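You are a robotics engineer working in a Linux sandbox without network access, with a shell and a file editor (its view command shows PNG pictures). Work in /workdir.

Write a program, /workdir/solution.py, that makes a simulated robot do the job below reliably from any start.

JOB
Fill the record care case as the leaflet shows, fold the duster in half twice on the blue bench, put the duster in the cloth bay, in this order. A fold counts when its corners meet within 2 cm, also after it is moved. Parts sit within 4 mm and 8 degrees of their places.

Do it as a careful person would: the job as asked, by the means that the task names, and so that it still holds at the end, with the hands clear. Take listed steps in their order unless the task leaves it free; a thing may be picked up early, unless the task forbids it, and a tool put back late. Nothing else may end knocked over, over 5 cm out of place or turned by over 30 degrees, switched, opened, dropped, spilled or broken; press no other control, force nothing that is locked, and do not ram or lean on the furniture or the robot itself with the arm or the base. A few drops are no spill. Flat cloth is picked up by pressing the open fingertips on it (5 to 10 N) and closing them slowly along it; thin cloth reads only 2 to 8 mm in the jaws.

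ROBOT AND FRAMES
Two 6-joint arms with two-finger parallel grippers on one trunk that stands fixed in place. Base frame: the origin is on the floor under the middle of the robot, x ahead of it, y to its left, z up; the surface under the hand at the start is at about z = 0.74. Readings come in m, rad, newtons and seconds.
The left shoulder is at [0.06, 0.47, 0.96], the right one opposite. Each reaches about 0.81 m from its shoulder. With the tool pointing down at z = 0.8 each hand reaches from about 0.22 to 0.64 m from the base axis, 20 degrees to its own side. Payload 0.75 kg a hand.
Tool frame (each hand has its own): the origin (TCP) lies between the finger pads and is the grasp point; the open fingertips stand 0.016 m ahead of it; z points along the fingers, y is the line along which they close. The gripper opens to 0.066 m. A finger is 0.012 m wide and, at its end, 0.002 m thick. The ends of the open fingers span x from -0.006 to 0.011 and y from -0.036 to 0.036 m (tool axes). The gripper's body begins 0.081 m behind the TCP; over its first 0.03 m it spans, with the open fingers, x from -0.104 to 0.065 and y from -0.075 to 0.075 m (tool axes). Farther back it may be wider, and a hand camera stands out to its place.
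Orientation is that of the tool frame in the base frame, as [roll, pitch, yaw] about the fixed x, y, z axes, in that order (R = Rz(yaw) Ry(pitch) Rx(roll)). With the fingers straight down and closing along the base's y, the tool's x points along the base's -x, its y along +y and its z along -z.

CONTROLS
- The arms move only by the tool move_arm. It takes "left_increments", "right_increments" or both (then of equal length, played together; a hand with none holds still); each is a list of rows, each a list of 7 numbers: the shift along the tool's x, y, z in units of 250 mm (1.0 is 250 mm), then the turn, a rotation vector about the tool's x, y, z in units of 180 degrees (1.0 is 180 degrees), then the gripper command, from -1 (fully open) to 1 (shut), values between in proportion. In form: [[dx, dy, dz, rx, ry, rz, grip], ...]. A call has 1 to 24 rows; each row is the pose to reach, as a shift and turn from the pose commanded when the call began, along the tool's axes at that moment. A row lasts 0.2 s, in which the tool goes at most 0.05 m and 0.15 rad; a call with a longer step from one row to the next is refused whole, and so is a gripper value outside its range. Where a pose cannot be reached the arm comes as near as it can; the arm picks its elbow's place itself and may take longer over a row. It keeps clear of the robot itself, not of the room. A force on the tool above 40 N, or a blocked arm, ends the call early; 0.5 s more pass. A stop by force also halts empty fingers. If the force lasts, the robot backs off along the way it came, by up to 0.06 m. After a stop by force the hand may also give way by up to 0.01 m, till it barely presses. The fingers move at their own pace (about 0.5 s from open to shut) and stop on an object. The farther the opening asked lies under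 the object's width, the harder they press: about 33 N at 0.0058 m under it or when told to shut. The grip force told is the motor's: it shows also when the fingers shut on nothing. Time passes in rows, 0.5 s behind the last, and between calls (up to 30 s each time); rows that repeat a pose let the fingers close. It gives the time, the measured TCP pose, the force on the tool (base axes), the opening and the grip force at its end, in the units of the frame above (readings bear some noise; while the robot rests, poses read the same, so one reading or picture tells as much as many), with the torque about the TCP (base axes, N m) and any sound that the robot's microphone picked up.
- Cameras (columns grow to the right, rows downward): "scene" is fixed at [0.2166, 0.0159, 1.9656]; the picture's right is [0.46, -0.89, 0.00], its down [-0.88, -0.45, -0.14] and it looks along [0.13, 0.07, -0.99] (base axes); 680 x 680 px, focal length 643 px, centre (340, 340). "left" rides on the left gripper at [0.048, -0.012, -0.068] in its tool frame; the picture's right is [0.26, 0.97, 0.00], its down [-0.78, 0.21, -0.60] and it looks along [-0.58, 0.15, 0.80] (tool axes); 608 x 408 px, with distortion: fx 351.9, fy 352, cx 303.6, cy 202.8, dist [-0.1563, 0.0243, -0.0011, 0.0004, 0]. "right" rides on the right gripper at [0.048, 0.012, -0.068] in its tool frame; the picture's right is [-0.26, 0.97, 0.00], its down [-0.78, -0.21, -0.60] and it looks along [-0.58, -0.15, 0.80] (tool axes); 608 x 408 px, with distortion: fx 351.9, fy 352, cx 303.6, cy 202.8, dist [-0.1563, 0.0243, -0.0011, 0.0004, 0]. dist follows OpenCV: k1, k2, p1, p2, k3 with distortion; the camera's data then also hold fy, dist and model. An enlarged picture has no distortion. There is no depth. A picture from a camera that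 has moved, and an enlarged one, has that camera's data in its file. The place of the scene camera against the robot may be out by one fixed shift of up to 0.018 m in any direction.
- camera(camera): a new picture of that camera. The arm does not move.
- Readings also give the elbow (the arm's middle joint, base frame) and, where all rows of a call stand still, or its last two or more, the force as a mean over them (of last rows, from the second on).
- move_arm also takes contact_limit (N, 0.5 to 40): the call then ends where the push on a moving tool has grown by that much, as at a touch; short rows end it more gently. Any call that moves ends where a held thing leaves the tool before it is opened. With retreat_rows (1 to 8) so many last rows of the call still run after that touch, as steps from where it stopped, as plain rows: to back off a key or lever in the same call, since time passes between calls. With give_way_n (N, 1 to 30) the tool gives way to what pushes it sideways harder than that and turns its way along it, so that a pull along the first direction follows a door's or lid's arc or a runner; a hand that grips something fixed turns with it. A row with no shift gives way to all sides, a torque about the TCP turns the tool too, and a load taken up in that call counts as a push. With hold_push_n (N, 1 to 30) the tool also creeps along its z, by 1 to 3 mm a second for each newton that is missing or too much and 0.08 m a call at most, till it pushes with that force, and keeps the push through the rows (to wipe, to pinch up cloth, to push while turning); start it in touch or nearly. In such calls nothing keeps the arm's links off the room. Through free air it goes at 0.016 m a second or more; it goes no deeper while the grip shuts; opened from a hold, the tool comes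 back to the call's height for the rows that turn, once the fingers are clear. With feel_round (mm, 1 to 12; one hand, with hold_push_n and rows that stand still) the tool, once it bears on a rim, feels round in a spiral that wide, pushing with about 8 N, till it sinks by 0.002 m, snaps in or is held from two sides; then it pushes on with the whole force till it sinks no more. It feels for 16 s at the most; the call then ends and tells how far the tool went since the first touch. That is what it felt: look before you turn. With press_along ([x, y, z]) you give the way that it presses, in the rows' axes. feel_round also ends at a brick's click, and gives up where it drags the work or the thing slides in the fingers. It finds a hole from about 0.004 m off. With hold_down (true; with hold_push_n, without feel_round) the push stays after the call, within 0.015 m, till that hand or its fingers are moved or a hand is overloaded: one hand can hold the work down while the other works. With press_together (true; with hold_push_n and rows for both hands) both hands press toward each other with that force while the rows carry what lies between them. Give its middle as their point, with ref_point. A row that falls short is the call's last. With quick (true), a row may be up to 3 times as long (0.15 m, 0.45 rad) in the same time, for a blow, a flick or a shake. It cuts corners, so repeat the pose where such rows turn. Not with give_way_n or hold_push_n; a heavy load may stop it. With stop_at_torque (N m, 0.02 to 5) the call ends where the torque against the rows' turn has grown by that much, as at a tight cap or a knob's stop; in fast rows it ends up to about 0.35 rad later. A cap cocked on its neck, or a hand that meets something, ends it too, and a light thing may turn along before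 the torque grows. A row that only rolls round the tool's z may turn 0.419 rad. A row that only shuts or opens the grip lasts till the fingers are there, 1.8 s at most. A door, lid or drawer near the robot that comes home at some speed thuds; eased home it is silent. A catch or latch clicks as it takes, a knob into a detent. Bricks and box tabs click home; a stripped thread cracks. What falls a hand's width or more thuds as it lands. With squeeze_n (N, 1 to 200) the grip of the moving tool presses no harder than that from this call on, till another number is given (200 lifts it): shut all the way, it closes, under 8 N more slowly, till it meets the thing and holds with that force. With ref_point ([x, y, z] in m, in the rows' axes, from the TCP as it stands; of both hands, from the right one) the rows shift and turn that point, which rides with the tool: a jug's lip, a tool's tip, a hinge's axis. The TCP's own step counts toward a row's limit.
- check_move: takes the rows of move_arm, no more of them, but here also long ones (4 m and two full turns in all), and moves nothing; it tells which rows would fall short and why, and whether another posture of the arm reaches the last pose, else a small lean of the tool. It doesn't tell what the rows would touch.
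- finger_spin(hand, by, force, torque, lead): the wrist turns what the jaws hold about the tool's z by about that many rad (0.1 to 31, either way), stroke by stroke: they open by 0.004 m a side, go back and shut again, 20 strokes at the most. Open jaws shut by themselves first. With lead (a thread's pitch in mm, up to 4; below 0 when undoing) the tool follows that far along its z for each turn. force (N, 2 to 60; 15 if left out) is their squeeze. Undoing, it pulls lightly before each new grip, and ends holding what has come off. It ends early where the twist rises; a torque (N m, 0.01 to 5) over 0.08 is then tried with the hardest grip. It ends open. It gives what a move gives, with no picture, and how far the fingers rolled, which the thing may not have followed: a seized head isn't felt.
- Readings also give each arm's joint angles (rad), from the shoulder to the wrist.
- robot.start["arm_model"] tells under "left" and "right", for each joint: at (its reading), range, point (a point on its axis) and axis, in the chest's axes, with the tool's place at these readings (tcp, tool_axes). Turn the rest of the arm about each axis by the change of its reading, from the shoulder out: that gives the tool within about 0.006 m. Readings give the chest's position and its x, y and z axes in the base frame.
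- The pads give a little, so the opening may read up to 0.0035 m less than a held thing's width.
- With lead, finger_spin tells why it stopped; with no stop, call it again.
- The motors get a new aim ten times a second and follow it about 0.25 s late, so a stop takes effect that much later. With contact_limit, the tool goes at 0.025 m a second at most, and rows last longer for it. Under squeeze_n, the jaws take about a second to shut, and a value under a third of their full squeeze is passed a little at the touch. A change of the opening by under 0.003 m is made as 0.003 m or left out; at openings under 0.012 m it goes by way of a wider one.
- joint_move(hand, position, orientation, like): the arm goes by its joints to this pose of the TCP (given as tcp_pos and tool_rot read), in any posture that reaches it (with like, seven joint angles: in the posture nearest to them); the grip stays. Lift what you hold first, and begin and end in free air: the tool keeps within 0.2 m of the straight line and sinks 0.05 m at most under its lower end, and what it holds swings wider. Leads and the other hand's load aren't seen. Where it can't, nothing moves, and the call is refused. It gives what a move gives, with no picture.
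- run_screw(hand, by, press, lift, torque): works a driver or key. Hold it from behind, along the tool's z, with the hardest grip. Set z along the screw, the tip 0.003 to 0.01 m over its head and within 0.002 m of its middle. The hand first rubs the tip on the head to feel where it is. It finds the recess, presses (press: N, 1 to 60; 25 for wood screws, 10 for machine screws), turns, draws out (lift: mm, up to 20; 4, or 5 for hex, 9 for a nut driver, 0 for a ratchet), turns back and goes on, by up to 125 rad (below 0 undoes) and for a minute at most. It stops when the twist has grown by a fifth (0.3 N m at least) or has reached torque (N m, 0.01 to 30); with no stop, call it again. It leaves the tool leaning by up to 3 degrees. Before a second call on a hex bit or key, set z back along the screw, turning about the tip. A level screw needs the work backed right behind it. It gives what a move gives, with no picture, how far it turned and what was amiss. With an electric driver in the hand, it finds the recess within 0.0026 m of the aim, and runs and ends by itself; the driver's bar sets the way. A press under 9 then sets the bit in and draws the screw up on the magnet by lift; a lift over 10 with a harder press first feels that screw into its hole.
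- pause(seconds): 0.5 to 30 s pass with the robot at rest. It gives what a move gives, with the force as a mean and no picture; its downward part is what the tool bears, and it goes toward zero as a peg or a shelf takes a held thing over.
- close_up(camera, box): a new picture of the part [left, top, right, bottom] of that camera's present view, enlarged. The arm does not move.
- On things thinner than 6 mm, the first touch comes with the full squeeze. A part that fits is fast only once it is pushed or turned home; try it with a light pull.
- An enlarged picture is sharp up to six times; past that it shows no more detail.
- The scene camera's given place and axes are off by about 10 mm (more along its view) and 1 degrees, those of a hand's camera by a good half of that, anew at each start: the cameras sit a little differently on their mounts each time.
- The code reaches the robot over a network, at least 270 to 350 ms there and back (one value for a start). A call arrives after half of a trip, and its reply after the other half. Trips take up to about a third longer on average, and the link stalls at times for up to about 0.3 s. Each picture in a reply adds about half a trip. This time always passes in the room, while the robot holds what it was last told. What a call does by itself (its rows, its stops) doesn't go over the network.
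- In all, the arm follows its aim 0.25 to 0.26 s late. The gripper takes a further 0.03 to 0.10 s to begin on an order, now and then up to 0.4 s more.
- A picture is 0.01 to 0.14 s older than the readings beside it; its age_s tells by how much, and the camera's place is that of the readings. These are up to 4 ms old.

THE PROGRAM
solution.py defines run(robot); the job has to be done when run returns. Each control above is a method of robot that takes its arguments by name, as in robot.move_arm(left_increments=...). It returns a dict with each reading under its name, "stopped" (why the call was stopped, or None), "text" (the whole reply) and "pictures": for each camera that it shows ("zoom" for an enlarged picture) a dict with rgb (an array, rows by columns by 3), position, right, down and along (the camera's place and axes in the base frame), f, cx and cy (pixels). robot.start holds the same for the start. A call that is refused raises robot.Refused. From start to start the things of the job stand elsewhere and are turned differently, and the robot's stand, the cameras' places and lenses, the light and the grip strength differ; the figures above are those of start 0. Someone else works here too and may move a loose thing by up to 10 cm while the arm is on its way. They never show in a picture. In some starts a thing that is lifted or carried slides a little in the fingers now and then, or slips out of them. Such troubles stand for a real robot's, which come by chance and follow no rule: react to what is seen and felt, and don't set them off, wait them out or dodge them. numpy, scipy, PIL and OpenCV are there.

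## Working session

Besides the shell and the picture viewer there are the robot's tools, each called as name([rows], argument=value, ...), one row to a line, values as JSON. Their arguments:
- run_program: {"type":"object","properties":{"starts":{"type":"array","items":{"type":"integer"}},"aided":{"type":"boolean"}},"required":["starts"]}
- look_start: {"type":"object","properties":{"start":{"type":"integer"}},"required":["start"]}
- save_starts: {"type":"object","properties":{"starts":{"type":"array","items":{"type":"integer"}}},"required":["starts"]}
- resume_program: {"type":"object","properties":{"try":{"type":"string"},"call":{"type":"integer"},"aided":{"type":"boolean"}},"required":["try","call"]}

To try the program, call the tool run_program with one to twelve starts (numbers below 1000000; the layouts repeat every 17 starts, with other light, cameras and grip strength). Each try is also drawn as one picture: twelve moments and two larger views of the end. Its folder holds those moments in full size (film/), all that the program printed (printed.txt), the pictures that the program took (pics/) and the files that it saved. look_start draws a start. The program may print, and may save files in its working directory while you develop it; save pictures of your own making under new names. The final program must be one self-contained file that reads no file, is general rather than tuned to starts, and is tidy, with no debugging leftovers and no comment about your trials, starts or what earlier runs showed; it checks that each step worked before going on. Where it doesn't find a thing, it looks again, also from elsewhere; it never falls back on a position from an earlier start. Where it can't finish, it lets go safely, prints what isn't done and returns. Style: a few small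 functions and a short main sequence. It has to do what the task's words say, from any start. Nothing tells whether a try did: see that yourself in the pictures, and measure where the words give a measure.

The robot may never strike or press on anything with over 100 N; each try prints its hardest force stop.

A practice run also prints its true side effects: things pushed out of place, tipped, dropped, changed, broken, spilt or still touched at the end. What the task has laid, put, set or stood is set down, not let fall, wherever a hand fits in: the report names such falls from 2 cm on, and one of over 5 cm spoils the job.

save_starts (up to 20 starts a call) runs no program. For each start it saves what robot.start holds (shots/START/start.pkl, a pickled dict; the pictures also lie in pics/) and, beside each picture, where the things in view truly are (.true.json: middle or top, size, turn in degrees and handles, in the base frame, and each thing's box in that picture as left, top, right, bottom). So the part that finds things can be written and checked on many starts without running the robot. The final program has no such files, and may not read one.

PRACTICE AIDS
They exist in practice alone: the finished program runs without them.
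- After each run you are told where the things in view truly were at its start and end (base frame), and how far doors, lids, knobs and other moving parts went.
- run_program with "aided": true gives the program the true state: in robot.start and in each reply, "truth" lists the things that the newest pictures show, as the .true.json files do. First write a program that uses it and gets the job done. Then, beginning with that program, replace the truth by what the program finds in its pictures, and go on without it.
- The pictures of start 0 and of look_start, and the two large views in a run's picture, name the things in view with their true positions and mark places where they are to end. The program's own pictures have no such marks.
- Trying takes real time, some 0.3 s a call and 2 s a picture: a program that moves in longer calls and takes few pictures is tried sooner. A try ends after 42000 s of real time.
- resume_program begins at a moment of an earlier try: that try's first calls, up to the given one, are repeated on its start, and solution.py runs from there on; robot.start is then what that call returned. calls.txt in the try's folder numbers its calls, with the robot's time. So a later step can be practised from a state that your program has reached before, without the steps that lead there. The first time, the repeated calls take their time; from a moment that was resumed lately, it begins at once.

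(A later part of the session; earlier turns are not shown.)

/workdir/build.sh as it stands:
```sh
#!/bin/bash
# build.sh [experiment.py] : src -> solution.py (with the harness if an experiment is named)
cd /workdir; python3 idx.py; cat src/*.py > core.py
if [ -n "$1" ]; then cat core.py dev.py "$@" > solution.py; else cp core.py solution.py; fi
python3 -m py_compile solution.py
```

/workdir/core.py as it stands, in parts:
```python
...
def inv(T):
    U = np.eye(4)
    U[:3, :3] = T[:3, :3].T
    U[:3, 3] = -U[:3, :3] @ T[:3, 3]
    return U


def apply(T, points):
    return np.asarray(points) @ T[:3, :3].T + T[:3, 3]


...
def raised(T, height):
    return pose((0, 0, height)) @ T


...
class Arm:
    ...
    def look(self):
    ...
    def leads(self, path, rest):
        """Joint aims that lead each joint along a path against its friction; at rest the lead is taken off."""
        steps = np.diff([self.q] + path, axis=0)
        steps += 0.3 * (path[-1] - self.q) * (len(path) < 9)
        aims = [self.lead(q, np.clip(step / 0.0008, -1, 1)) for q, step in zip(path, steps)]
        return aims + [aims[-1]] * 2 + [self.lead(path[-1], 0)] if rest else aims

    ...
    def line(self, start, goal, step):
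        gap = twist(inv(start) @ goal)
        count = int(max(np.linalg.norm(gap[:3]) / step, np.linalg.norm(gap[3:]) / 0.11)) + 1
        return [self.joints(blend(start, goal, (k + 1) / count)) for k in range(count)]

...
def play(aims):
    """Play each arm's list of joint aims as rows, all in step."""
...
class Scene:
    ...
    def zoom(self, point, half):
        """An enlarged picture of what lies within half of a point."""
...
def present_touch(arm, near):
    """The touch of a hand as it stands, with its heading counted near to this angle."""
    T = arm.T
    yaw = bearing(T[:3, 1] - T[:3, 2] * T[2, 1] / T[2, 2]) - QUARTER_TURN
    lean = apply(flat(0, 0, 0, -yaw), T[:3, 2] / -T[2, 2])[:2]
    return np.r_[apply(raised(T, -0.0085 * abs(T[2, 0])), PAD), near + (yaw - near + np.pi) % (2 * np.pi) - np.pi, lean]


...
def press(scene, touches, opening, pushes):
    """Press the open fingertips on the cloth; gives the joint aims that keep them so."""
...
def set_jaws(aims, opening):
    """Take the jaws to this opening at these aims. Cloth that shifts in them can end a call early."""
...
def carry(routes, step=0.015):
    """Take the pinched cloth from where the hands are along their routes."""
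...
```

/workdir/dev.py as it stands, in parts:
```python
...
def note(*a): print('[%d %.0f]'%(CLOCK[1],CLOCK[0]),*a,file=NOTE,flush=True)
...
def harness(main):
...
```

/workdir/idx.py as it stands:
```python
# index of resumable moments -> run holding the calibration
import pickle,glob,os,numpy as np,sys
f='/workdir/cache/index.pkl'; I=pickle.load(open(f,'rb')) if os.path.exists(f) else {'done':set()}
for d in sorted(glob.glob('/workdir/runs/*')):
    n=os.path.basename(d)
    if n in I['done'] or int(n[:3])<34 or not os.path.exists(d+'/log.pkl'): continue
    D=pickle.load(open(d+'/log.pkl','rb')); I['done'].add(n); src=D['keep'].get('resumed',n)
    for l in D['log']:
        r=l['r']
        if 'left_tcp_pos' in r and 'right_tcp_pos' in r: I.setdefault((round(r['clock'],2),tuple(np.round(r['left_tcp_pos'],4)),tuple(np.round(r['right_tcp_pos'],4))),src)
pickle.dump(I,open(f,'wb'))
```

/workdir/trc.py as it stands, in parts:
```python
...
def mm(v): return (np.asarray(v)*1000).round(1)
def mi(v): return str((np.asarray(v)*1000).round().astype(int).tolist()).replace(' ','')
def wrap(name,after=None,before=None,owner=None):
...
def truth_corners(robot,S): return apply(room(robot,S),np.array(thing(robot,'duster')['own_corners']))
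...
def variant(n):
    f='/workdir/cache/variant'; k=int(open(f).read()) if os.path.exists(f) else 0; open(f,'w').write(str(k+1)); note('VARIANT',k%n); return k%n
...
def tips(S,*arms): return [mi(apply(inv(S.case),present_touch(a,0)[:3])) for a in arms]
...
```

```bash
cd /workdir && cat src/30_arm.py; nproc; cat co.py; cat pe.sh
```

```text
# ---------------------------------------------------------------- the arms

UPPER, FORE, HAND, CRANK = np.hypot(0.05955, 0.3), 0.3, 0.1997, np.arctan2(0.05955, 0.3)
OPEN = 0.066
SAFE = BENCH + 0.16
MOUNTS = {"left": pose((0.0476, -0.0125, -0.0677), (-0.5435, -0.4178, 1.2642)),
          "right": pose((0.0475, 0.0125, -0.0668), (-0.4484, -0.5820, 1.7592))}
GIVE = np.array([0, 3.7, 3, 6, 10, 0]) / 1000  # of the joints, in rad for a newton metre
ERROR_SIGMA = np.repeat([0.015, 0.05, 0.02, 0.02, 0.004, 0.007], 3)


def forward(q):
    """Tool pose from the shoulder for six joint angles."""
    upper = pose(turn=(0, 0, q[0])) @ pose(turn=(0, q[1] + CRANK, 0)) @ pose((0, 0, UPPER), (0, q[2] - CRANK, 0))
    return upper @ pose((0, 0, FORE), (0, 0, q[3])) @ pose(turn=(0, q[4], 0)) @ pose((0, 0, HAND), (0, 0, q[5]))


def backward(T):
    """Joint angles for a tool pose from the shoulder; the elbow stays a little bent where it is out of reach."""
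    wrist = T[:3, 3] - HAND * T[:3, 2]
    bend = np.arccos(np.clip((wrist @ wrist - UPPER ** 2 - FORE ** 2) / (2 * UPPER * FORE), -1, 0.96))
    waist = np.arctan2(wrist[1], wrist[0])
    lean = np.arctan2(np.hypot(*wrist[:2]), wrist[2]) - np.arctan2(FORE * np.sin(bend), UPPER + FORE * np.cos(bend))
    M = (pose(turn=(0, 0, waist)) @ pose(turn=(0, lean + bend, 0))).T @ T
    return np.array([waist, lean - CRANK, bend + CRANK, np.arctan2(M[1, 2], M[0, 2]),
                     np.arccos(np.clip(M[2, 2], -1, 1)), np.arctan2(M[2, 1], -M[2, 0])])


def moments(q, load):
    """Torque on the shoulder from the arm and its load, and on the elbow and the wrist from the load alone."""
    elbow = UPPER * np.sin(q[1] + CRANK)
    wrist, reach = elbow + FORE * np.sin(q[1] + q[2]), np.hypot(*forward(q)[:2, 3])
    return np.array([0, 8 * elbow + 7.9 * wrist + (3.4 + load) * reach, load * (reach - elbow), 0, load * (reach - wrist), 0])


def friction_lead(q, direction, load):
    """How far the joints' aim has to lie from q to hold them there (direction 0) or to move them on (+-1)."""
    torque = moments(q, load)
    band = (3, 12.5, 7.5, 1.5, 4.5, 2.5) + torque * (0, 1.2, 0.5, 0, 2, 0)
    return band * direction / 1000 - GIVE * torque - (0, 0, 0.005, 0, 0, 0)


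def sweep(start, end, pace=1.0):
    """A path on which all joints turn evenly."""
    count = int(np.abs((end - start) / (0.07, 0.1, 0.13, 0.12, 0.12, 0.12)).max() / pace) + 1
    return [start + (end - start) * (k + 1) / count for k in range(count)]


def finger_corners(opening, side):
    """Corners of the wedge that holds one finger, in the tool frame."""
    tip = grid((-0.006, 0.011), (0, 0.003), (0.016,))
    root = grid((-0.031, 0.035), (0, 0.032), (-0.052,))
    return (np.vstack([tip, root]) + (0, opening / 2, 0)) * (1, side, 1)


class Arm:
    """One arm, moved and read in the room frame."""

    def __init__(self, robot, side):
        self.robot, self.side = robot, side
        self.shoulder = pose(np.add(robot.start["arm_model"][side]["point"][1], robot.start["chest position"]))
        self.errors = np.zeros(18)  # joint offsets, then shift and turn of the arm's foot and of its camera
        self.trim = np.zeros(6)  # what the joints need on top of their lead, as learnt at the present spot
        self.bench = None  # the bench's colour in its camera
        self.grip, self.load = OPEN, 0.0
        self.read(robot.start)
        self.aim = self.parking = self.told

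    def read(self, reply):
        turn = Rotation.from_euler("xyz", reply[self.side + "_tool_rot"]).as_rotvec()
        self.told = pose(reply[self.side + "_tcp_pos"], turn)
        self.opening = reply[self.side + "_opening"]
        self.force = np.array(reply[self.side + "_force"])

    @property
    def q(self):
        return backward(inv(self.shoulder) @ self.told)

    @property
    def T(self):
        return self.place(self.q)

    @property
    def foot(self):
        """The shoulder's place in the room frame."""
        return self.shoulder @ pose(self.errors[6:9], self.errors[9:12])

    def place(self, q):
        return self.foot @ forward(q + self.errors[:6])

    def joints(self, T):
        return backward(inv(self.foot) @ T) - self.errors[:6]

    def reaches(self, T):
        q = self.joints(T)
        return abs(q[0]) < 1.5 and -0.6 < q[1] < 1.19 and 0.55 < q[2] < 2.65 and abs(q[3]) < 1.7 and 0.3 < q[4] < 2.1 and abs(q[5]) < 2.9

    def eye(self, told):
        """True pose of the hand camera from the pose told with a picture."""
        mount = MOUNTS[self.side]
        q = backward(inv(self.shoulder) @ told @ inv(mount))
        return self.place(q) @ pose(self.errors[12:15], self.errors[15:]) @ mount

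    def look(self):
        view = View(self.robot.camera(camera=self.side)["pictures"][self.side])
        self.told = view.told @ inv(MOUNTS[self.side])
        view.T, view.bench = self.eye(view.told), view.bench if self.bench is None else self.bench
        for side in (-1, 1):
            corners = finger_corners(self.opening, side)
            share = np.linspace(0, 1, 8)[:, None, None, None]
            points = (corners[:4, None] * (1 - share) + corners[None, 4:] * share).reshape(-1, 3)
            pixels = view.project(apply(self.T, points)).astype(np.int32)
            cv2.fillConvexPoly(view.hidden, cv2.convexHull(pixels), 1)
        return view

    def jump(self, T):
        """Go through free air by the robot's own planning, which also sets the aim anew."""
        self.aim = self.shoulder @ forward(self.joints(T))
        angles = Rotation.from_matrix(self.aim[:3, :3]).as_euler("xyz")
        check([self], self.robot.joint_move(hand=self.side, position=self.aim[:3, 3].tolist(), orientation=angles.tolist()))

    def row(self, aim):
        return [*(twist(inv(self.aim) @ aim) / np.repeat([0.25, np.pi], 3)).tolist(), float(1 - 2 * self.grip / OPEN)]

    def lead(self, q, direction):
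        return q + friction_lead(q, direction, self.load) + self.trim

    def leads(self, path, rest):
        """Joint aims that lead each joint along a path against its friction; at rest the lead is taken off."""
        steps = np.diff([self.q] + path, axis=0)
        steps += 0.3 * (path[-1] - self.q) * (len(path) < 9)
        aims = [self.lead(q, np.clip(step / 0.0008, -1, 1)) for q, step in zip(path, steps)]
        return aims + [aims[-1]] * 2 + [self.lead(path[-1], 0)] if rest else aims

    def follow(self, path, rest=True):
        play({self: self.leads(path, rest)})

    def line(self, start, goal, step):
        gap = twist(inv(start) @ goal)
        count = int(max(np.linalg.norm(gap[:3]) / step, np.linalg.norm(gap[3:]) / 0.11)) + 1
        return [self.joints(blend(start, goal, (k + 1) / count)) for k in range(count)]

    def move(self, *goals, step=0.03, rest=True):
        """Go straight from pose to pose."""
        self.follow([q for leg in zip((self.T, *goals), goals) for q in self.line(*leg, step)], rest)

    def lower(self, start, goal, step=0.002):
        """Come from start to goal in one steady move, as small corrections stick and jump; gives what it is off."""
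        self.follow(self.line(self.T, start, 0.008) + self.line(start, goal, step))
        return (self.T - goal)[:3, 3]

    def settle(self, start, goal, tolerance, tries=3):
        """Come down like that through free air, learning the joints' friction, till it ends near enough."""
        for _ in range(tries):
            off = self.lower(start, goal, 0.003)
            self.trim = self.trim + np.clip(0.6 * (self.joints(goal) - self.q), -0.006, 0.006)
            if np.linalg.norm(off * (1, 1, 0.6)) < tolerance:
                return

    def swing(self, goal):
        """Go to a pose high above the bench by turning all joints evenly."""
        self.follow(sweep(self.q, self.joints(goal)))

    def swing_aside(self):
        self.swing(self.parking)
        self.jump(self.parking)

    def stay(self, grips, **options):
        """Keep the aim while the jaws go through these openings."""
        self.grip = grips[-1]
        rows = [[0.0] * 6 + [float(1 - 2 * grip / OPEN)] for grip in grips]
        check([self], self.robot.move_arm(**{self.side + "_increments": rows}, **options))


def check(arms, reply):
    """Take the readings of a call. One that ended early leaves the arms resting where they got to."""
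    for arm in arms:
        arm.read(reply)
    if reply["stopped"] or "out of reach" in reply["text"]:
        for arm in arms:
            arm.aim = arm.shoulder @ forward(arm.lead(arm.q, 0))
        raise Retry(reply["stopped"] or "out of reach")


def play(aims):
    """Play each arm's list of joint aims as rows, all in step."""
    rows = {arm: [arm.aim] for arm in aims}
    for angles in zip(*aims.values()):
        legs = {arm: (rows[arm][-1], arm.shoulder @ forward(q)) for arm, q in zip(aims, angles)}
        steps = np.array([twist(inv(start) @ end) for start, end in legs.values()]).reshape(-1, 2, 3)
        count = int((np.linalg.norm(steps, axis=-1) / (0.047, 0.14)).max()) + 1
        for arm, leg in legs.items():
            rows[arm] += [blend(*leg, (k + 1) / count) for k in range(count)]
    for first in range(1, max(map(len, rows.values()), default=0), 24):
        batch = {arm: poses[first:first + 24] for arm, poses in rows.items()}
        check(batch, arm.robot.move_arm(**{arm.side + "_increments": [arm.row(T) for T in batch[arm]] for arm in batch}))
        for arm in batch:
            arm.aim = batch[arm][-1]


def parking_poses(arm, eye):
    """Poses at the robot's side, those first in which the arm hides least of the bench from this eye."""
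    out, shoulder = np.sign(arm.shoulder[1, 3]), arm.shoulder[:3, 3]
    rays = unit(lift(grid(np.arange(0.28, 0.72, 0.02), np.arange(-0.55, 0.45, 0.02)), BENCH) - eye)

    def hiding(T):
        q = arm.joints(T)
        elbow = shoulder + apply(pose(turn=(0, 0, q[0])) @ pose(turn=(0, q[1] + CRANK, 0)), (0, 0, UPPER))
        joints = [shoulder, elbow, apply(T, (0, 0, -HAND)), T[:3, 3]]
        links = np.linspace(joints[:-1], joints[1:], 8).reshape(-1, 3)
        return np.mean(np.linalg.norm(np.cross(rays[:, None], links - eye), axis=-1).min(1) < 0.055) + 0.02 * abs(q[0])

    spots = [np.array([ahead, 0.24 * out, 0.04]) for ahead in np.linspace(0.2, -0.3, 6)]
    return sorted([tool(shoulder + spot, bearing(spot) - 0.28 * out) for spot in spots], key=hiding)


def viewpoints(arm, case, count):
    """Poses from which the hand camera sees the case, as unlike in their joint angles as can be."""
    mount, options = MOUNTS[arm.side][:3, 3], []
    middle, sight = apply(case, (0, -0.07, FOAM)), unit(np.array([-0.42, mount[1], 0.9]))
    for yaw, tilt, roll in product(np.radians(np.arange(-120, 121, 10)), np.arange(-0.45, 0.7, 0.18), (-0.35, 0, 0.35)):
        turned = tool((0, 0, 0), yaw, tilt) @ pose(turn=roll * sight)
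        for distance in np.arange(0.22, 0.8, 0.06):
            T = pose(middle - apply(turned, mount + distance * sight)) @ turned
            if 0.25 < T[0, 3] < middle[0] + 0.1 and SAFE < T[2, 3] < SAFE + 0.2 and arm.reaches(T) and arm.joints(T)[4] < 1.9:
                options.append((distance + 0.1 * abs(tilt + 0.2), T))
    if len(options) < count:
        raise Unfinished("the %s hand has no view of the case" % arm.side)
    options.sort(key=lambda option: option[0])
    poses = [T for cost, T in options if cost < options[0][0] + 0.18]
    angles, chosen = np.array([arm.joints(T) for T in poses]) * (2, 3, 2, 1.5, 1.5, 0.6), [0]
    while len(chosen) < count:
        chosen.append(np.linalg.norm(angles[:, None] - angles[chosen], axis=-1).min(1).argmax())
    order = [chosen.pop(0)]
    while chosen:
        order.append(chosen.pop(np.linalg.norm(angles[chosen] - angles[order[-1]], axis=1).argmin()))
    return [poses[k] for k in order]


def solve_errors(arm, case, sightings):
    """Set the arm's errors to those that best explain how its camera saw the case."""
    def misfit(errors):
        arm.errors = errors
        gaps = [root @ twist(inv(arm.eye(told) @ seen) @ case) for told, seen, root in sightings]
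        return np.r_[np.ravel(gaps), errors / ERROR_SIGMA]

    arm.errors = least_squares(misfit, arm.errors, loss="soft_l1", f_scale=3, x_scale=ERROR_SIGMA, max_nfev=12).x


def sight_case(view, guess):
    """The case as the camera sees it, with the weight of that sighting; None if it is not found."""
    seen, share, information = fit_case(view, guess)
    if share < 0.7:
        return None
    spread = np.linalg.inv(information + np.eye(6)) + np.diag(np.repeat([1.5e-4, 4e-4], 3) ** 2)
    return view.told, inv(view.T) @ seen, np.linalg.cholesky(np.linalg.inv(spread)).T


def calibrate(arm, case, count=8):
    """Find the arm's errors from pictures of the case."""
    views, sightings = [], []
    for T in viewpoints(arm, case, count):
        with suppress(Retry):
            arm.swing(T)
        views.append(arm.look())
        guess = case if len(sightings) > 2 else match_case(views[-1], case[:2, 3], 0.09, heading(case) + np.arange(-0.2, 0.21, 0.05))
        sightings += filter(None, [sight_case(views[-1], guess)])
        if sightings:
            solve_errors(arm, case, sightings)
    for view in views:
        view.T = arm.eye(view.told)
    sightings = list(filter(None, [sight_case(view, case) for view in views]))
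    if len(sightings) < 5:
        raise Unfinished("the %s hand's camera did not find the case" % arm.side)
    solve_errors(arm, case, sightings)
    arm.bench = np.median([view.bench for view in views], axis=0)
2

def peek(S,label,*arms):
    for a in arms: a.look()
    S.robot.camera(camera='scene'); note('PEEK',label,[(a.side[0],mm(a.opening).item(),round(a.force[2].item())) for a in arms],*tips(S,*arms),mi(apply(inv(S.case),truth_corners(S.robot,S))[:,:2]))
def cloth_only(robot):
    arms=[Arm(robot,'left'),Arm(robot,'right')]
    S=get_ready(robot,arms); KEEP['case']=S.case
    for a in arms: KEEP[a.side]=a.errors; KEEP[a.side+'_bench']=a.bench
    v=S.zoom(apply(S.case,(0.15,0,0)),0.38); S.find_leaflet(v); S.find_parts(v,PARTS)
    return S,arms
def main(robot):
    S,arms=cloth_only(robot)
    with suppress(Unfinished): fold_twice(S,arms)
run=harness(main)
#!/bin/bash
for d in /workdir/runs/$1*; do echo "== $(basename $d) $(grep -o 'VARIANT.*' $d/notes.txt)"; sed -n '/LIFTED/,$p' $d/notes.txt | grep -E "PEEK|TRUE|\] tip|pinched \[\('r', [0-9.]+\)\]|RETRY" | sed -E "s/^\[([0-9]+) [0-9]+\]/\1/; s/[()']//g; s/, / /g; s/  +/ /g; s/TRUE //" | cut -c1-140; done
```

```bash
cd /workdir
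cat > e68.py <<'E'

SECOND_FOLD=SECOND_FOLD._replace(pushes=(25,14),opening=0.056)
def brief(S,label,*arms):
    S.zoom(apply(S.case,(0.03,0.3,0)),0.18); c=apply(inv(S.case),truth_corners(S.robot,S))[:,:2]
    for a in arms: a.look()
    note('PEEK',label,[(a.side[0],mm(a.opening).item(),round(a.force[2].item())) for a in arms],'far',mi(c[0]),mi(c[3]-c[0]),'near',mi(c[1]),mi(c[2]-c[1]))
_pinch=pinch; V=[0]
def pinch(scene,touches,opening,pushes,creep=0):
    if opening<0.042: return _pinch(scene,touches,opening,pushes,creep)
    right,left=touches
    aims=press(scene,touches,opening,pushes)
    for o in np.linspace(opening,0.024,8)[1:]: set_jaws(aims,o)
    brief(scene,'half',right,left)
    if V[0]==0:
        rows={arm:arm.leads(arm.line(arm.T,raised(arm.T,0.002),0.001),True) for arm in touches}
        with suppress(Retry): play(rows)
        aims={arm:r[-1] for arm,r in rows.items()}
        note('PEEK eased',*tips(scene,right,left)); brief(scene,'eased',right,left)
    for o in (0.019,0.014,0.009,0.004,0,0): set_jaws(aims,o)
    carry({arm: [present_touch(arm, touch[3]) + (0, 0, 0.01, 0, 0, 0)] for arm, touch in touches.items()}, 0.004)
    note('pinched',[(a.side[0],mm(a.opening).item()) for a in touches]); brief(scene,'shut',right,left)
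def _ft(S,arms): V[0]=variant(2)
wrap('fold_twice',before=_ft)
wrap('stow',lambda r,S,arms: note('DONE'))
run=harness(run)
E
echo 0 > cache/variant; ./build.sh tr.py trc.py e68.py
```

```text
(no output)
```

run_program(starts=[167,168,169,170,171,172,173,174,175,176,177,178], aided=true)

```text
start 167: the program ran to its end; ended at 997 s after 423 calls; force stops 0; side effects: none; picture: runs/152_start167/film.png
truly, at the start (base frame, m): wash bottle middle [0.625, -0.059, 0.788], turned -72.0 degrees; stylus fluid bottle middle [0.605, -0.256, 0.771], turned -117.0 degrees; stylus brush middle [0.532, -0.353, 0.761], turned -94.0 degrees; record weight middle [0.547, -0.085, 0.762], turned -90.0 degrees; single adapter middle [0.579, -0.169, 0.754], turned -84.0 degrees; bubble level middle [0.556, -0.246, 0.753], turned -100.0 degrees; record brush middle [0.548, 0.013, 0.755], turned -105.0 degrees; spare stylus pod middle [0.615, -0.315, 0.756], turned -105.0 degrees; duster middle [0.47, 0.271, 0.742], its own corners [[0.301, 0.39, 0.741], [0.341, 0.115, 0.741], [0.637, 0.146, 0.741], [0.594, 0.438, 0.741]], 98% lying open; blue bench top [0.625, 0.1, 0.74], turned -90.0 degrees; cloth bay top [0.4, -0.071, 0.746], turned -90.0 degrees
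truly, at the end (base frame, m): wash bottle middle [0.465, -0.201, 0.794], turned 32.0 degrees; stylus fluid bottle middle [0.466, -0.256, 0.777], turned -132.0 degrees; stylus brush middle [0.466, -0.309, 0.767], turned 26.0 degrees; record weight middle [0.4, -0.203, 0.768], turned -59.0 degrees; single adapter middle [0.4, -0.264, 0.76], turned -24.0 degrees; bubble level middle [0.4, -0.313, 0.759], turned 3.0 degrees; record brush middle [0.335, -0.225, 0.761], turned -90.0 degrees; spare stylus pod middle [0.333, -0.31, 0.762], turned -90.0 degrees; duster middle [0.333, 0.132, 0.744], its own corners [[0.265, 0.22, 0.741], [0.279, 0.212, 0.743], [0.222, 0.118, 0.734], [0.223, 0.121, 0.728]], 32% lying open; blue bench top [0.625, 0.1, 0.74], turned -90.0 degrees; cloth bay top [0.4, -0.071, 0.746], turned -90.0 degrees
Stopped: the duster's outline was not found. Not done: fold the duster twice; put the duster in its bay.

start 168: the program ran to its end; ended at 1091 s after 454 calls; force stops 0; side effects: none; picture: runs/152_start168/film.png
truly, at the start (base frame, m): wash bottle middle [0.535, -0.074, 0.788], turned -87.0 degrees; stylus fluid bottle middle [0.601, -0.242, 0.771], turned -55.0 degrees; stylus brush middle [0.53, -0.347, 0.761], turned -104.0 degrees; record weight middle [0.599, -0.072, 0.762], turned -87.0 degrees; single adapter middle [0.55, -0.168, 0.754], turned -98.0 degrees; bubble level middle [0.639, -0.189, 0.753], turned -92.0 degrees; record brush middle [0.595, 0.032, 0.755], turned -62.0 degrees; spare stylus pod middle [0.613, -0.309, 0.756], turned -64.0 degrees; duster middle [0.47, 0.271, 0.742], its own corners [[0.301, 0.39, 0.741], [0.341, 0.115, 0.741], [0.637, 0.146, 0.741], [0.594, 0.439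, 0.741]], 98% lying open; blue bench top [0.625, 0.1, 0.74], turned -90.0 degrees; cloth bay top [0.4, -0.071, 0.746], turned -90.0 degrees; record care case middle [0.4, -0.155, 0.755], turned -90.0 degrees
truly, at the end (base frame, m): wash bottle middle [0.467, -0.2, 0.794], turned -101.0 degrees; stylus fluid bottle middle [0.467, -0.256, 0.777], turned -85.0 degrees; stylus brush middle [0.467, -0.309, 0.767], turned 2.0 degrees; record weight middle [0.399, -0.204, 0.768], turned -54.0 degrees; single adapter middle [0.401, -0.262, 0.76], turned -23.0 degrees; bubble level middle [0.401, -0.312, 0.759], turned 134.0 degrees; record brush middle [0.334, -0.225, 0.761], turned -90.0 degrees; spare stylus pod middle [0.335, -0.309, 0.762], turned -1.0 degrees; duster middle [0.404, -0.07, 0.748], its own corners [[0.482, -0.007, 0.747], [0.476, -0.004, 0.75], [0.476, 0.001, 0.748], [0.474, 0.001, 0.747]], 27% lying open; blue bench top [0.625, 0.1, 0.74], turned -90.0 degrees; cloth bay top [0.4, -0.071, 0.746], turned -90.0 degrees

start 169: the program ran to its end; ended at 950 s after 398 calls; force stops 0; side effects: none; picture: runs/152_start169/film.png
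truly, at the start (base frame, m): wash bottle middle [0.649, -0.145, 0.788], turned -81.0 degrees; stylus fluid bottle middle [0.598, -0.219, 0.771], turned -103.0 degrees; stylus brush middle [0.595, -0.339, 0.761], turned -55.0 degrees; record weight middle [0.63, -0.061, 0.762], turned -107.0 degrees; single adapter middle [0.55, -0.142, 0.754], turned -84.0 degrees; bubble level middle [0.562, -0.269, 0.753], turned -77.0 degrees; record brush middle [0.574, 0.05, 0.755], turned -65.0 degrees; spare stylus pod middle [0.635, -0.287, 0.756], turned -115.0 degrees; duster middle [0.47, 0.271, 0.742], its own corners [[0.301, 0.39, 0.741], [0.341, 0.115, 0.741], [0.637, 0.146, 0.741], [0.594, 0.438, 0.741]], 98% lying open; blue bench top [0.625, 0.1, 0.74], turned -90.0 degrees; cloth bay top [0.4, -0.071, 0.746], turned -90.0 degrees
truly, at the end (base frame, m): wash bottle middle [0.465, -0.202, 0.794], turned -22.0 degrees; stylus fluid bottle middle [0.467, -0.257, 0.777], turned -118.0 degrees; stylus brush middle [0.465, -0.309, 0.767], turned 34.0 degrees; record weight middle [0.4, -0.205, 0.768], turned -47.0 degrees; single adapter middle [0.4, -0.264, 0.76], turned -24.0 degrees; bubble level middle [0.399, -0.313, 0.759], turned -17.0 degrees; record brush middle [0.334, -0.225, 0.761], turned 90.0 degrees; spare stylus pod middle [0.333, -0.309, 0.762], turned 90.0 degrees; duster middle [0.345, 0.154, 0.744], its own corners [[0.279, 0.214, 0.741], [0.284, 0.237, 0.741], [0.267, 0.229, 0.741], [0.271, 0.21, 0.741]], 28% lying open; blue bench top [0.625, 0.1, 0.74], turned -90.0 degrees; cloth bay top [0.4, -0.071, 0.746], turned -90.0 degrees
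Stopped: the duster's corners do not meet. Not done: fold the duster twice; put the duster in its bay.

start 170: the program ran to its end; ended at 1133 s after 475 calls; force stops 0; side effects: none; picture: runs/152_start170/film.png
truly, at the start (base frame, m): wash bottle middle [0.678, -0.133, 0.788], turned -106.0 degrees; stylus fluid bottle middle [0.601, -0.178, 0.771], turned -86.0 degrees; stylus brush middle [0.559, -0.227, 0.761], turned -109.0 degrees; record weight middle [0.553, -0.098, 0.762], turned -86.0 degrees; single adapter middle [0.544, -0.159, 0.754], turned -90.0 degrees; bubble level middle [0.65, -0.189, 0.753], turned -57.0 degrees; record brush middle [0.554, 0.023, 0.755], turned -112.0 degrees; spare stylus pod middle [0.63, -0.328, 0.756], turned -48.0 degrees; duster middle [0.47, 0.271, 0.742], its own corners [[0.301, 0.39, 0.741], [0.341, 0.115, 0.741], [0.637, 0.146, 0.741], [0.594, 0.438, 0.741]], 98% lying open; blue bench top [0.625, 0.1, 0.74], turned -90.0 degrees; cloth bay top [0.4, -0.071, 0.746], turned -90.0 degrees; record care case middle [0.4, -0.155, 0.755], turned -90.0 degrees
truly, at the end (base frame, m): wash bottle middle [0.467, -0.201, 0.794], turned -166.0 degrees; stylus fluid bottle middle [0.467, -0.256, 0.777], turned -117.0 degrees; stylus brush middle [0.467, -0.308, 0.767], turned -33.0 degrees; record weight middle [0.401, -0.204, 0.768], turned -85.0 degrees; single adapter middle [0.401, -0.264, 0.76], turned -29.0 degrees; bubble level middle [0.401, -0.312, 0.759], turned -148.0 degrees; record brush middle [0.335, -0.225, 0.761], turned -90.0 degrees; spare stylus pod middle [0.335, -0.308, 0.762], turned 179.0 degrees; duster middle [0.371, -0.055, 0.752], its own corners [[0.404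, 0.024, 0.766], [0.417, 0.023, 0.771], [0.405, 0.025, 0.779], [0.4, 0.024, 0.773]], 25% lying open; blue bench top [0.625, 0.1, 0.74], turned -90.0 degrees; cloth bay top [0.4, -0.071, 0.746], turned -90.0 degrees

start 171: the program ran to its end; ended at 1115 s after 464 calls; force stops 0; side effects: none; picture: runs/152_start171/film.png
truly, at the start (base frame, m): wash bottle middle [0.651, -0.145, 0.788], turned -109.0 degrees; stylus fluid bottle middle [0.597, -0.24, 0.771], turned -86.0 degrees; stylus brush middle [0.54, -0.373, 0.761], turned -102.0 degrees; record weight middle [0.619, -0.072, 0.762], turned -94.0 degrees; single adapter middle [0.542, -0.129, 0.754], turned -108.0 degrees; bubble level middle [0.643, -0.209, 0.753], turned -93.0 degrees; record brush middle [0.581, 0.018, 0.755], turned -45.0 degrees; spare stylus pod middle [0.547, -0.257, 0.756], turned -78.0 degrees; duster middle [0.47, 0.271, 0.742], its own corners [[0.301, 0.39, 0.741], [0.341, 0.115, 0.741], [0.637, 0.146, 0.741], [0.594, 0.439, 0.741]], 98% lying open; blue bench top [0.625, 0.1, 0.74], turned -90.0 degrees; cloth bay top [0.4, -0.071, 0.746], turned -90.0 degrees; record care case middle [0.4, -0.155, 0.755], turned -90.0 degrees
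truly, at the end (base frame, m): wash bottle middle [0.466, -0.2, 0.794], turned -138.0 degrees; stylus fluid bottle middle [0.466, -0.256, 0.777], turned -102.0 degrees; stylus brush middle [0.466, -0.309, 0.767], turned 18.0 degrees; record weight middle [0.4, -0.205, 0.768], turned -60.0 degrees; single adapter middle [0.4, -0.264, 0.76], turned -48.0 degrees; bubble level middle [0.399, -0.313, 0.759], turned 147.0 degrees; record brush middle [0.335, -0.225, 0.761], turned -90.0 degrees; spare stylus pod middle [0.335, -0.308, 0.762], turned 0.0 degrees; duster middle [0.405, -0.077, 0.748], its own corners [[0.485, -0.014, 0.747], [0.479, -0.015, 0.75], [0.478, -0.007, 0.749], [0.482, -0.011, 0.747]], 26% lying open; blue bench top [0.625, 0.1, 0.74], turned -90.0 degrees; cloth bay top [0.4, -0.071, 0.746], turned -90.0 degrees

start 172: the program ran to its end; ended at 1134 s after 461 calls; force stops 0; side effects: none; picture: runs/152_start172/film.png
truly, at the start (base frame, m): wash bottle middle [0.595, -0.103, 0.788], turned -98.0 degrees; stylus fluid bottle middle [0.651, -0.128, 0.771], turned -69.0 degrees; stylus brush middle [0.581, -0.349, 0.761], turned -61.0 degrees; record weight middle [0.64, -0.028, 0.762], turned -97.0 degrees; single adapter middle [0.561, -0.18, 0.754], turned -74.0 degrees; bubble level middle [0.638, -0.187, 0.753], turned -108.0 degrees; record brush middle [0.568, 0.007, 0.755], turned -88.0 degrees; spare stylus pod middle [0.586, -0.261, 0.756], turned -70.0 degrees; duster middle [0.47, 0.271, 0.742], its own corners [[0.301, 0.39, 0.741], [0.341, 0.115, 0.741], [0.637, 0.146, 0.741], [0.594, 0.438, 0.741]], 98% lying open; blue bench top [0.625, 0.1, 0.74], turned -90.0 degrees; cloth bay top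 [0.4, -0.071, 0.746], turned -90.0 degrees; record care case middle [0.4, -0.155, 0.755], turned -90.0 degrees
truly, at the end (base frame, m): wash bottle middle [0.466, -0.201, 0.794], turned -98.0 degrees; stylus fluid bottle middle [0.466, -0.257, 0.777], turned -130.0 degrees; stylus brush middle [0.465, -0.311, 0.767], turned -17.0 degrees; record weight middle [0.399, -0.204, 0.768], turned -97.0 degrees; single adapter middle [0.4, -0.264, 0.76], turned -10.0 degrees; bubble level middle [0.4, -0.313, 0.759], turned 131.0 degrees; record brush middle [0.333, -0.226, 0.761], turned -90.0 degrees; spare stylus pod middle [0.333, -0.31, 0.762], turned 0.0 degrees; duster middle [0.39, -0.071, 0.751], its own corners [[0.476, -0.033, 0.747], [0.462, -0.006, 0.747], [0.455, 0.013, 0.747], [0.436, 0.014, 0.747]], 29% lying open; blue bench top [0.625, 0.1, 0.74], turned -90.0 degrees; cloth bay top [0.4, -0.072, 0.746], turned -90.0 degrees
Stopped: the duster does not lie folded in its bay. Not done: put the duster in its bay.

start 173: the program ran to its end; ended at 1094 s after 462 calls; force stops 0; side effects: none; picture: runs/152_start173/film.png
truly, at the start (base frame, m): wash bottle middle [0.613, -0.143, 0.788], turned -91.0 degrees; stylus fluid bottle middle [0.612, -0.245, 0.771], turned -79.0 degrees; stylus brush middle [0.549, -0.333, 0.761], turned -105.0 degrees; record weight middle [0.571, -0.071, 0.762], turned -88.0 degrees; single adapter middle [0.557, -0.194, 0.754], turned -79.0 degrees; bubble level middle [0.56, -0.271, 0.753], turned -114.0 degrees; record brush middle [0.599, 0.037, 0.755], turned -92.0 degrees; spare stylus pod middle [0.618, -0.326, 0.756], turned -89.0 degrees; duster middle [0.47, 0.271, 0.742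], its own corners [[0.301, 0.39, 0.741], [0.341, 0.115, 0.741], [0.637, 0.146, 0.741], [0.594, 0.439, 0.741]], 98% lying open; blue bench top [0.625, 0.1, 0.74], turned -90.0 degrees; cloth bay top [0.4, -0.071, 0.746], turned -90.0 degrees; record care case middle [0.4, -0.155, 0.755], turned -90.0 degrees; leaflet middle [0.798, -0.12, 0.873], turned -100.0 degrees
truly, at the end (base frame, m): wash bottle middle [0.466, -0.201, 0.794], turned -46.0 degrees; stylus fluid bottle middle [0.466, -0.256, 0.777], turned -79.0 degrees; stylus brush middle [0.466, -0.309, 0.767], turned -15.0 degrees; record weight middle [0.399, -0.204, 0.768], turned -43.0 degrees; single adapter middle [0.401, -0.263, 0.76], turned 11.0 degrees; bubble level middle [0.401, -0.312, 0.759], turned -24.0 degrees; record brush middle [0.334, -0.224, 0.761], turned 90.0 degrees; spare stylus pod middle [0.334, -0.308, 0.762], turned -180.0 degrees; duster middle [0.394, -0.057, 0.752], its own corners [[0.457, 0.016, 0.747], [0.451, 0.02, 0.759], [0.449, 0.024, 0.761], [0.436, 0.024, 0.758]], 25% lying open; blue bench top [0.625, 0.1, 0.74], turned -90.0 degrees; cloth bay top [0.4, -0.071, 0.746], turned -90.0 degrees

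start 174: the program ran to its end; ended at 1072 s after 436 calls; force stops 0; side effects: none; picture: runs/152_start174/film.png
truly, at the start (base frame, m): wash bottle middle [0.652, -0.155, 0.788], turned -71.0 degrees; stylus fluid bottle middle [0.706, -0.163, 0.771], turned -68.0 degrees; stylus brush middle [0.587, -0.321, 0.761], turned -76.0 degrees; record weight middle [0.635, -0.062, 0.762], turned -55.0 degrees; single adapter middle [0.554, -0.172, 0.754], turned -95.0 degrees; bubble level middle [0.549, -0.273, 0.753], turned -105.0 degrees; record brush middle [0.542, -0.004, 0.755], turned -98.0 degrees; spare stylus pod middle [0.63, -0.255, 0.756], turned -56.0 degrees; duster middle [0.47, 0.271, 0.742], its own corners [[0.301, 0.39, 0.741], [0.341, 0.115, 0.741], [0.637, 0.146, 0.741], [0.594, 0.438, 0.741]], 98% lying open; blue bench top [0.625, 0.1, 0.74], turned -90.0 degrees; cloth bay top [0.4, -0.071, 0.746], turned -90.0 degrees; record care case middle [0.4, -0.155, 0.755], turned -90.0 degrees
truly, at the end (base frame, m): wash bottle middle [0.467, -0.201, 0.794], turned 5.0 degrees; stylus fluid bottle middle [0.467, -0.257, 0.777], turned -8.0 degrees; stylus brush middle [0.466, -0.309, 0.767], turned -61.0 degrees; record weight middle [0.4, -0.204, 0.768], turned -25.0 degrees; single adapter middle [0.4, -0.265, 0.76], turned -20.0 degrees; bubble level middle [0.4, -0.313, 0.759], turned -44.0 degrees; record brush middle [0.334, -0.226, 0.761], turned -90.0 degrees; spare stylus pod middle [0.333, -0.309, 0.762], turned 180.0 degrees; duster middle [0.352, 0.155, 0.743], its own corners [[0.282, 0.213, 0.741], [0.289, 0.237, 0.741], [0.273, 0.228, 0.741], [0.276, 0.206, 0.741]], 29% lying open; blue bench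 top [0.625, 0.1, 0.74], turned -90.0 degrees; cloth bay top [0.4, -0.071, 0.746], turned -90.0 degrees
Stopped: the duster's corners do not meet. Not done: fold the duster twice; put the duster in its bay.

start 175: the program ran to its end; ended at 1163 s after 491 calls; force stops 0; side effects: none; picture: runs/152_start175/film.png
truly, at the start (base frame, m): wash bottle middle [0.644, -0.158, 0.788], turned -56.0 degrees; stylus fluid bottle middle [0.667, -0.229, 0.771], turned -64.0 degrees; stylus brush middle [0.55, -0.337, 0.761], turned -75.0 degrees; record weight middle [0.561, -0.075, 0.762], turned -99.0 degrees; single adapter middle [0.563, -0.152, 0.754], turned -68.0 degrees; bubble level middle [0.612, -0.238, 0.753], turned -85.0 degrees; record brush middle [0.574, 0.059, 0.755], turned -74.0 degrees; spare stylus pod middle [0.642, -0.331, 0.756], turned -52.0 degrees; duster middle [0.47, 0.271, 0.742], its own corners [[0.301, 0.39, 0.741], [0.341, 0.115, 0.741], [0.637, 0.146, 0.741], [0.594, 0.438, 0.741]], 98% lying open; blue bench top [0.625, 0.1, 0.74], turned -90.0 degrees; cloth bay top [0.4, -0.071, 0.746], turned -90.0 degrees; record care case middle [0.4, -0.155, 0.755], turned -90.0 degrees
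truly, at the end (base frame, m): wash bottle middle [0.466, -0.2, 0.794], turned -100.0 degrees; stylus fluid bottle middle [0.466, -0.256, 0.777], turned -124.0 degrees; stylus brush middle [0.466, -0.308, 0.767], turned 14.0 degrees; record weight middle [0.4, -0.203, 0.768], turned -68.0 degrees; single adapter middle [0.4, -0.264, 0.76], turned -23.0 degrees; bubble level middle [0.4, -0.312, 0.759], turned 156.0 degrees; record brush middle [0.333, -0.225, 0.761], turned 90.0 degrees; spare stylus pod middle [0.334, -0.31, 0.762], turned -178.0 degrees; duster middle [0.385, -0.054, 0.751], its own corners [[0.446, 0.021, 0.747], [0.443, 0.02, 0.757], [0.431, 0.023, 0.769], [0.43, 0.024, 0.769]], 26% lying open; blue bench top [0.625, 0.1, 0.74], turned -90.0 degrees; cloth bay top [0.399, -0.071, 0.746], turned -90.0 degrees

start 176: the program ran to its end; ended at 1051 s after 437 calls; force stops 0; side effects: none; picture: runs/152_start176/film.png
truly, at the start (base frame, m): wash bottle middle [0.654, -0.119, 0.788], turned -104.0 degrees; stylus fluid bottle middle [0.691, -0.204, 0.771], turned -108.0 degrees; stylus brush middle [0.551, -0.305, 0.761], turned -102.0 degrees; record weight middle [0.633, -0.049, 0.762], turned -87.0 degrees; single adapter middle [0.566, -0.147, 0.754], turned -69.0 degrees; bubble level middle [0.608, -0.239, 0.753], turned -111.0 degrees; record brush middle [0.545, -0.042, 0.755], turned -100.0 degrees; spare stylus pod middle [0.548, -0.225, 0.756], turned -54.0 degrees; duster middle [0.47, 0.271, 0.742], its own corners [[0.301, 0.39, 0.741], [0.341, 0.115, 0.741], [0.637, 0.146, 0.741], [0.594, 0.438, 0.741]], 98% lying open; blue bench top [0.625, 0.1, 0.74], turned -90.0 degrees; cloth bay top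 [0.4, -0.071, 0.746], turned -90.0 degrees; record care case middle [0.4, -0.155, 0.755], turned -90.0 degrees
truly, at the end (base frame, m): wash bottle middle [0.466, -0.2, 0.794], turned 1.0 degrees; stylus fluid bottle middle [0.466, -0.258, 0.777], turned -168.0 degrees; stylus brush middle [0.466, -0.309, 0.767], turned -9.0 degrees; record weight middle [0.401, -0.203, 0.768], turned -42.0 degrees; single adapter middle [0.401, -0.264, 0.76], turned -9.0 degrees; bubble level middle [0.401, -0.312, 0.759], turned 138.0 degrees; record brush middle [0.334, -0.225, 0.761], turned 90.0 degrees; spare stylus pod middle [0.335, -0.31, 0.762], turned 0.0 degrees; duster middle [0.412, -0.079, 0.748], its own corners [[0.493, -0.025, 0.747], [0.494, -0.024, 0.75], [0.494, -0.019, 0.748], [0.492, -0.02, 0.747]], 26% lying open; blue bench top [0.625, 0.1, 0.74], turned -90.0 degrees; cloth bay top [0.4, -0.071, 0.746], turned -90.0 degrees

start 177: the program ran to its end; ended at 944 s after 388 calls; force stops 0; side effects: none; picture: runs/152_start177/film.png
truly, at the start (base frame, m): wash bottle middle [0.683, -0.301, 0.788], turned -70.0 degrees; stylus fluid bottle middle [0.623, -0.301, 0.771], turned -59.0 degrees; stylus brush middle [0.65, -0.492, 0.761], turned -99.0 degrees; record weight middle [0.635, -0.212, 0.762], turned -78.0 degrees; single adapter middle [0.541, -0.311, 0.754], turned -95.0 degrees; bubble level middle [0.613, -0.451, 0.753], turned -89.0 degrees; record brush middle [0.543, -0.22, 0.755], turned -88.0 degrees; spare stylus pod middle [0.684, -0.413, 0.756], turned -61.0 degrees; duster middle [0.47, 0.071, 0.742], its own corners [[0.301, 0.19, 0.741], [0.341, -0.085, 0.741], [0.637, -0.054, 0.741], [0.594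, 0.238, 0.741]], 98% lying open; blue bench top [0.625, -0.1, 0.74], turned -90.0 degrees; cloth bay top [0.4, -0.271, 0.746], turned -90.0 degrees; record care case middle [0.4, -0.355, 0.755], turned -90.0 degrees
truly, at the end (base frame, m): wash bottle middle [0.465, -0.4, 0.794], turned -130.0 degrees; stylus fluid bottle middle [0.466, -0.456, 0.777], turned -89.0 degrees; stylus brush middle [0.466, -0.508, 0.767], turned 170.0 degrees; record weight middle [0.4, -0.405, 0.768], turned 12.0 degrees; single adapter middle [0.401, -0.464, 0.76], turned -156.0 degrees; bubble level middle [0.4, -0.512, 0.759], turned -150.0 degrees; record brush middle [0.333, -0.425, 0.761], turned -90.0 degrees; spare stylus pod middle [0.334, -0.51, 0.762], turned 0.0 degrees; duster middle [0.391, -0.263, 0.754], its own corners [[0.453, -0.198, 0.747], [0.442, -0.184, 0.751], [0.436, -0.176, 0.754], [0.429, -0.176, 0.749]], 27% lying open; blue bench top [0.625, -0.1, 0.74], turned -90.0 degrees; cloth bay top [0.4, -0.271, 0.746], turned -90.0 degrees; record care case middle [0.4, -0.355, 0.755], turned -90.0 degrees

start 178: the program ran to its end; ended at 950 s after 397 calls; force stops 0; side effects: none; picture: runs/152_start178/film.png
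truly, at the start (base frame, m): wash bottle middle [0.616, -0.142, 0.788], turned -70.0 degrees; stylus fluid bottle middle [0.6, -0.244, 0.771], turned -57.0 degrees; stylus brush middle [0.507, -0.371, 0.761], turned -93.0 degrees; record weight middle [0.55, -0.088, 0.762], turned -85.0 degrees; single adapter middle [0.551, -0.167, 0.754], turned -82.0 degrees; bubble level middle [0.548, -0.248, 0.753], turned -85.0 degrees; record brush middle [0.567, 0.009, 0.755], turned -91.0 degrees; spare stylus pod middle [0.62, -0.322, 0.756], turned -108.0 degrees; duster middle [0.47, 0.271, 0.742], its own corners [[0.301, 0.39, 0.741], [0.341, 0.115, 0.741], [0.637, 0.146, 0.741], [0.594, 0.438, 0.741]], 98% lying open; blue bench top [0.625, 0.1, 0.74], turned -90.0 degrees; cloth bay top [0.4, -0.071, 0.746], turned -90.0 degrees; record care case middle [0.4, -0.155, 0.755], turned -90.0 degrees
truly, at the end (base frame, m): wash bottle middle [0.467, -0.201, 0.794], turned -101.0 degrees; stylus fluid bottle middle [0.467, -0.257, 0.777], turned -58.0 degrees; stylus brush middle [0.467, -0.308, 0.767], turned 56.0 degrees; record weight middle [0.4, -0.203, 0.768], turned -55.0 degrees; single adapter middle [0.401, -0.263, 0.76], turned -37.0 degrees; bubble level middle [0.401, -0.312, 0.759], turned 5.0 degrees; record brush middle [0.334, -0.224, 0.761], turned 90.0 degrees; spare stylus pod middle [0.335, -0.308, 0.762], turned 90.0 degrees; duster middle [0.345, 0.119, 0.749], its own corners [[0.274, 0.184, 0.741], [0.283, 0.222, 0.741], [0.239, 0.095, 0.74], [0.414, 0.124, 0.741]], 32% lying open; blue bench top [0.625, 0.1, 0.74], turned -90.0 degrees; cloth bay top [0.4, -0.071, 0.746], turned -90.0 degrees
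Stopped: the duster's outline was not found. Not done: fold the duster twice; put the duster in its bay.
```

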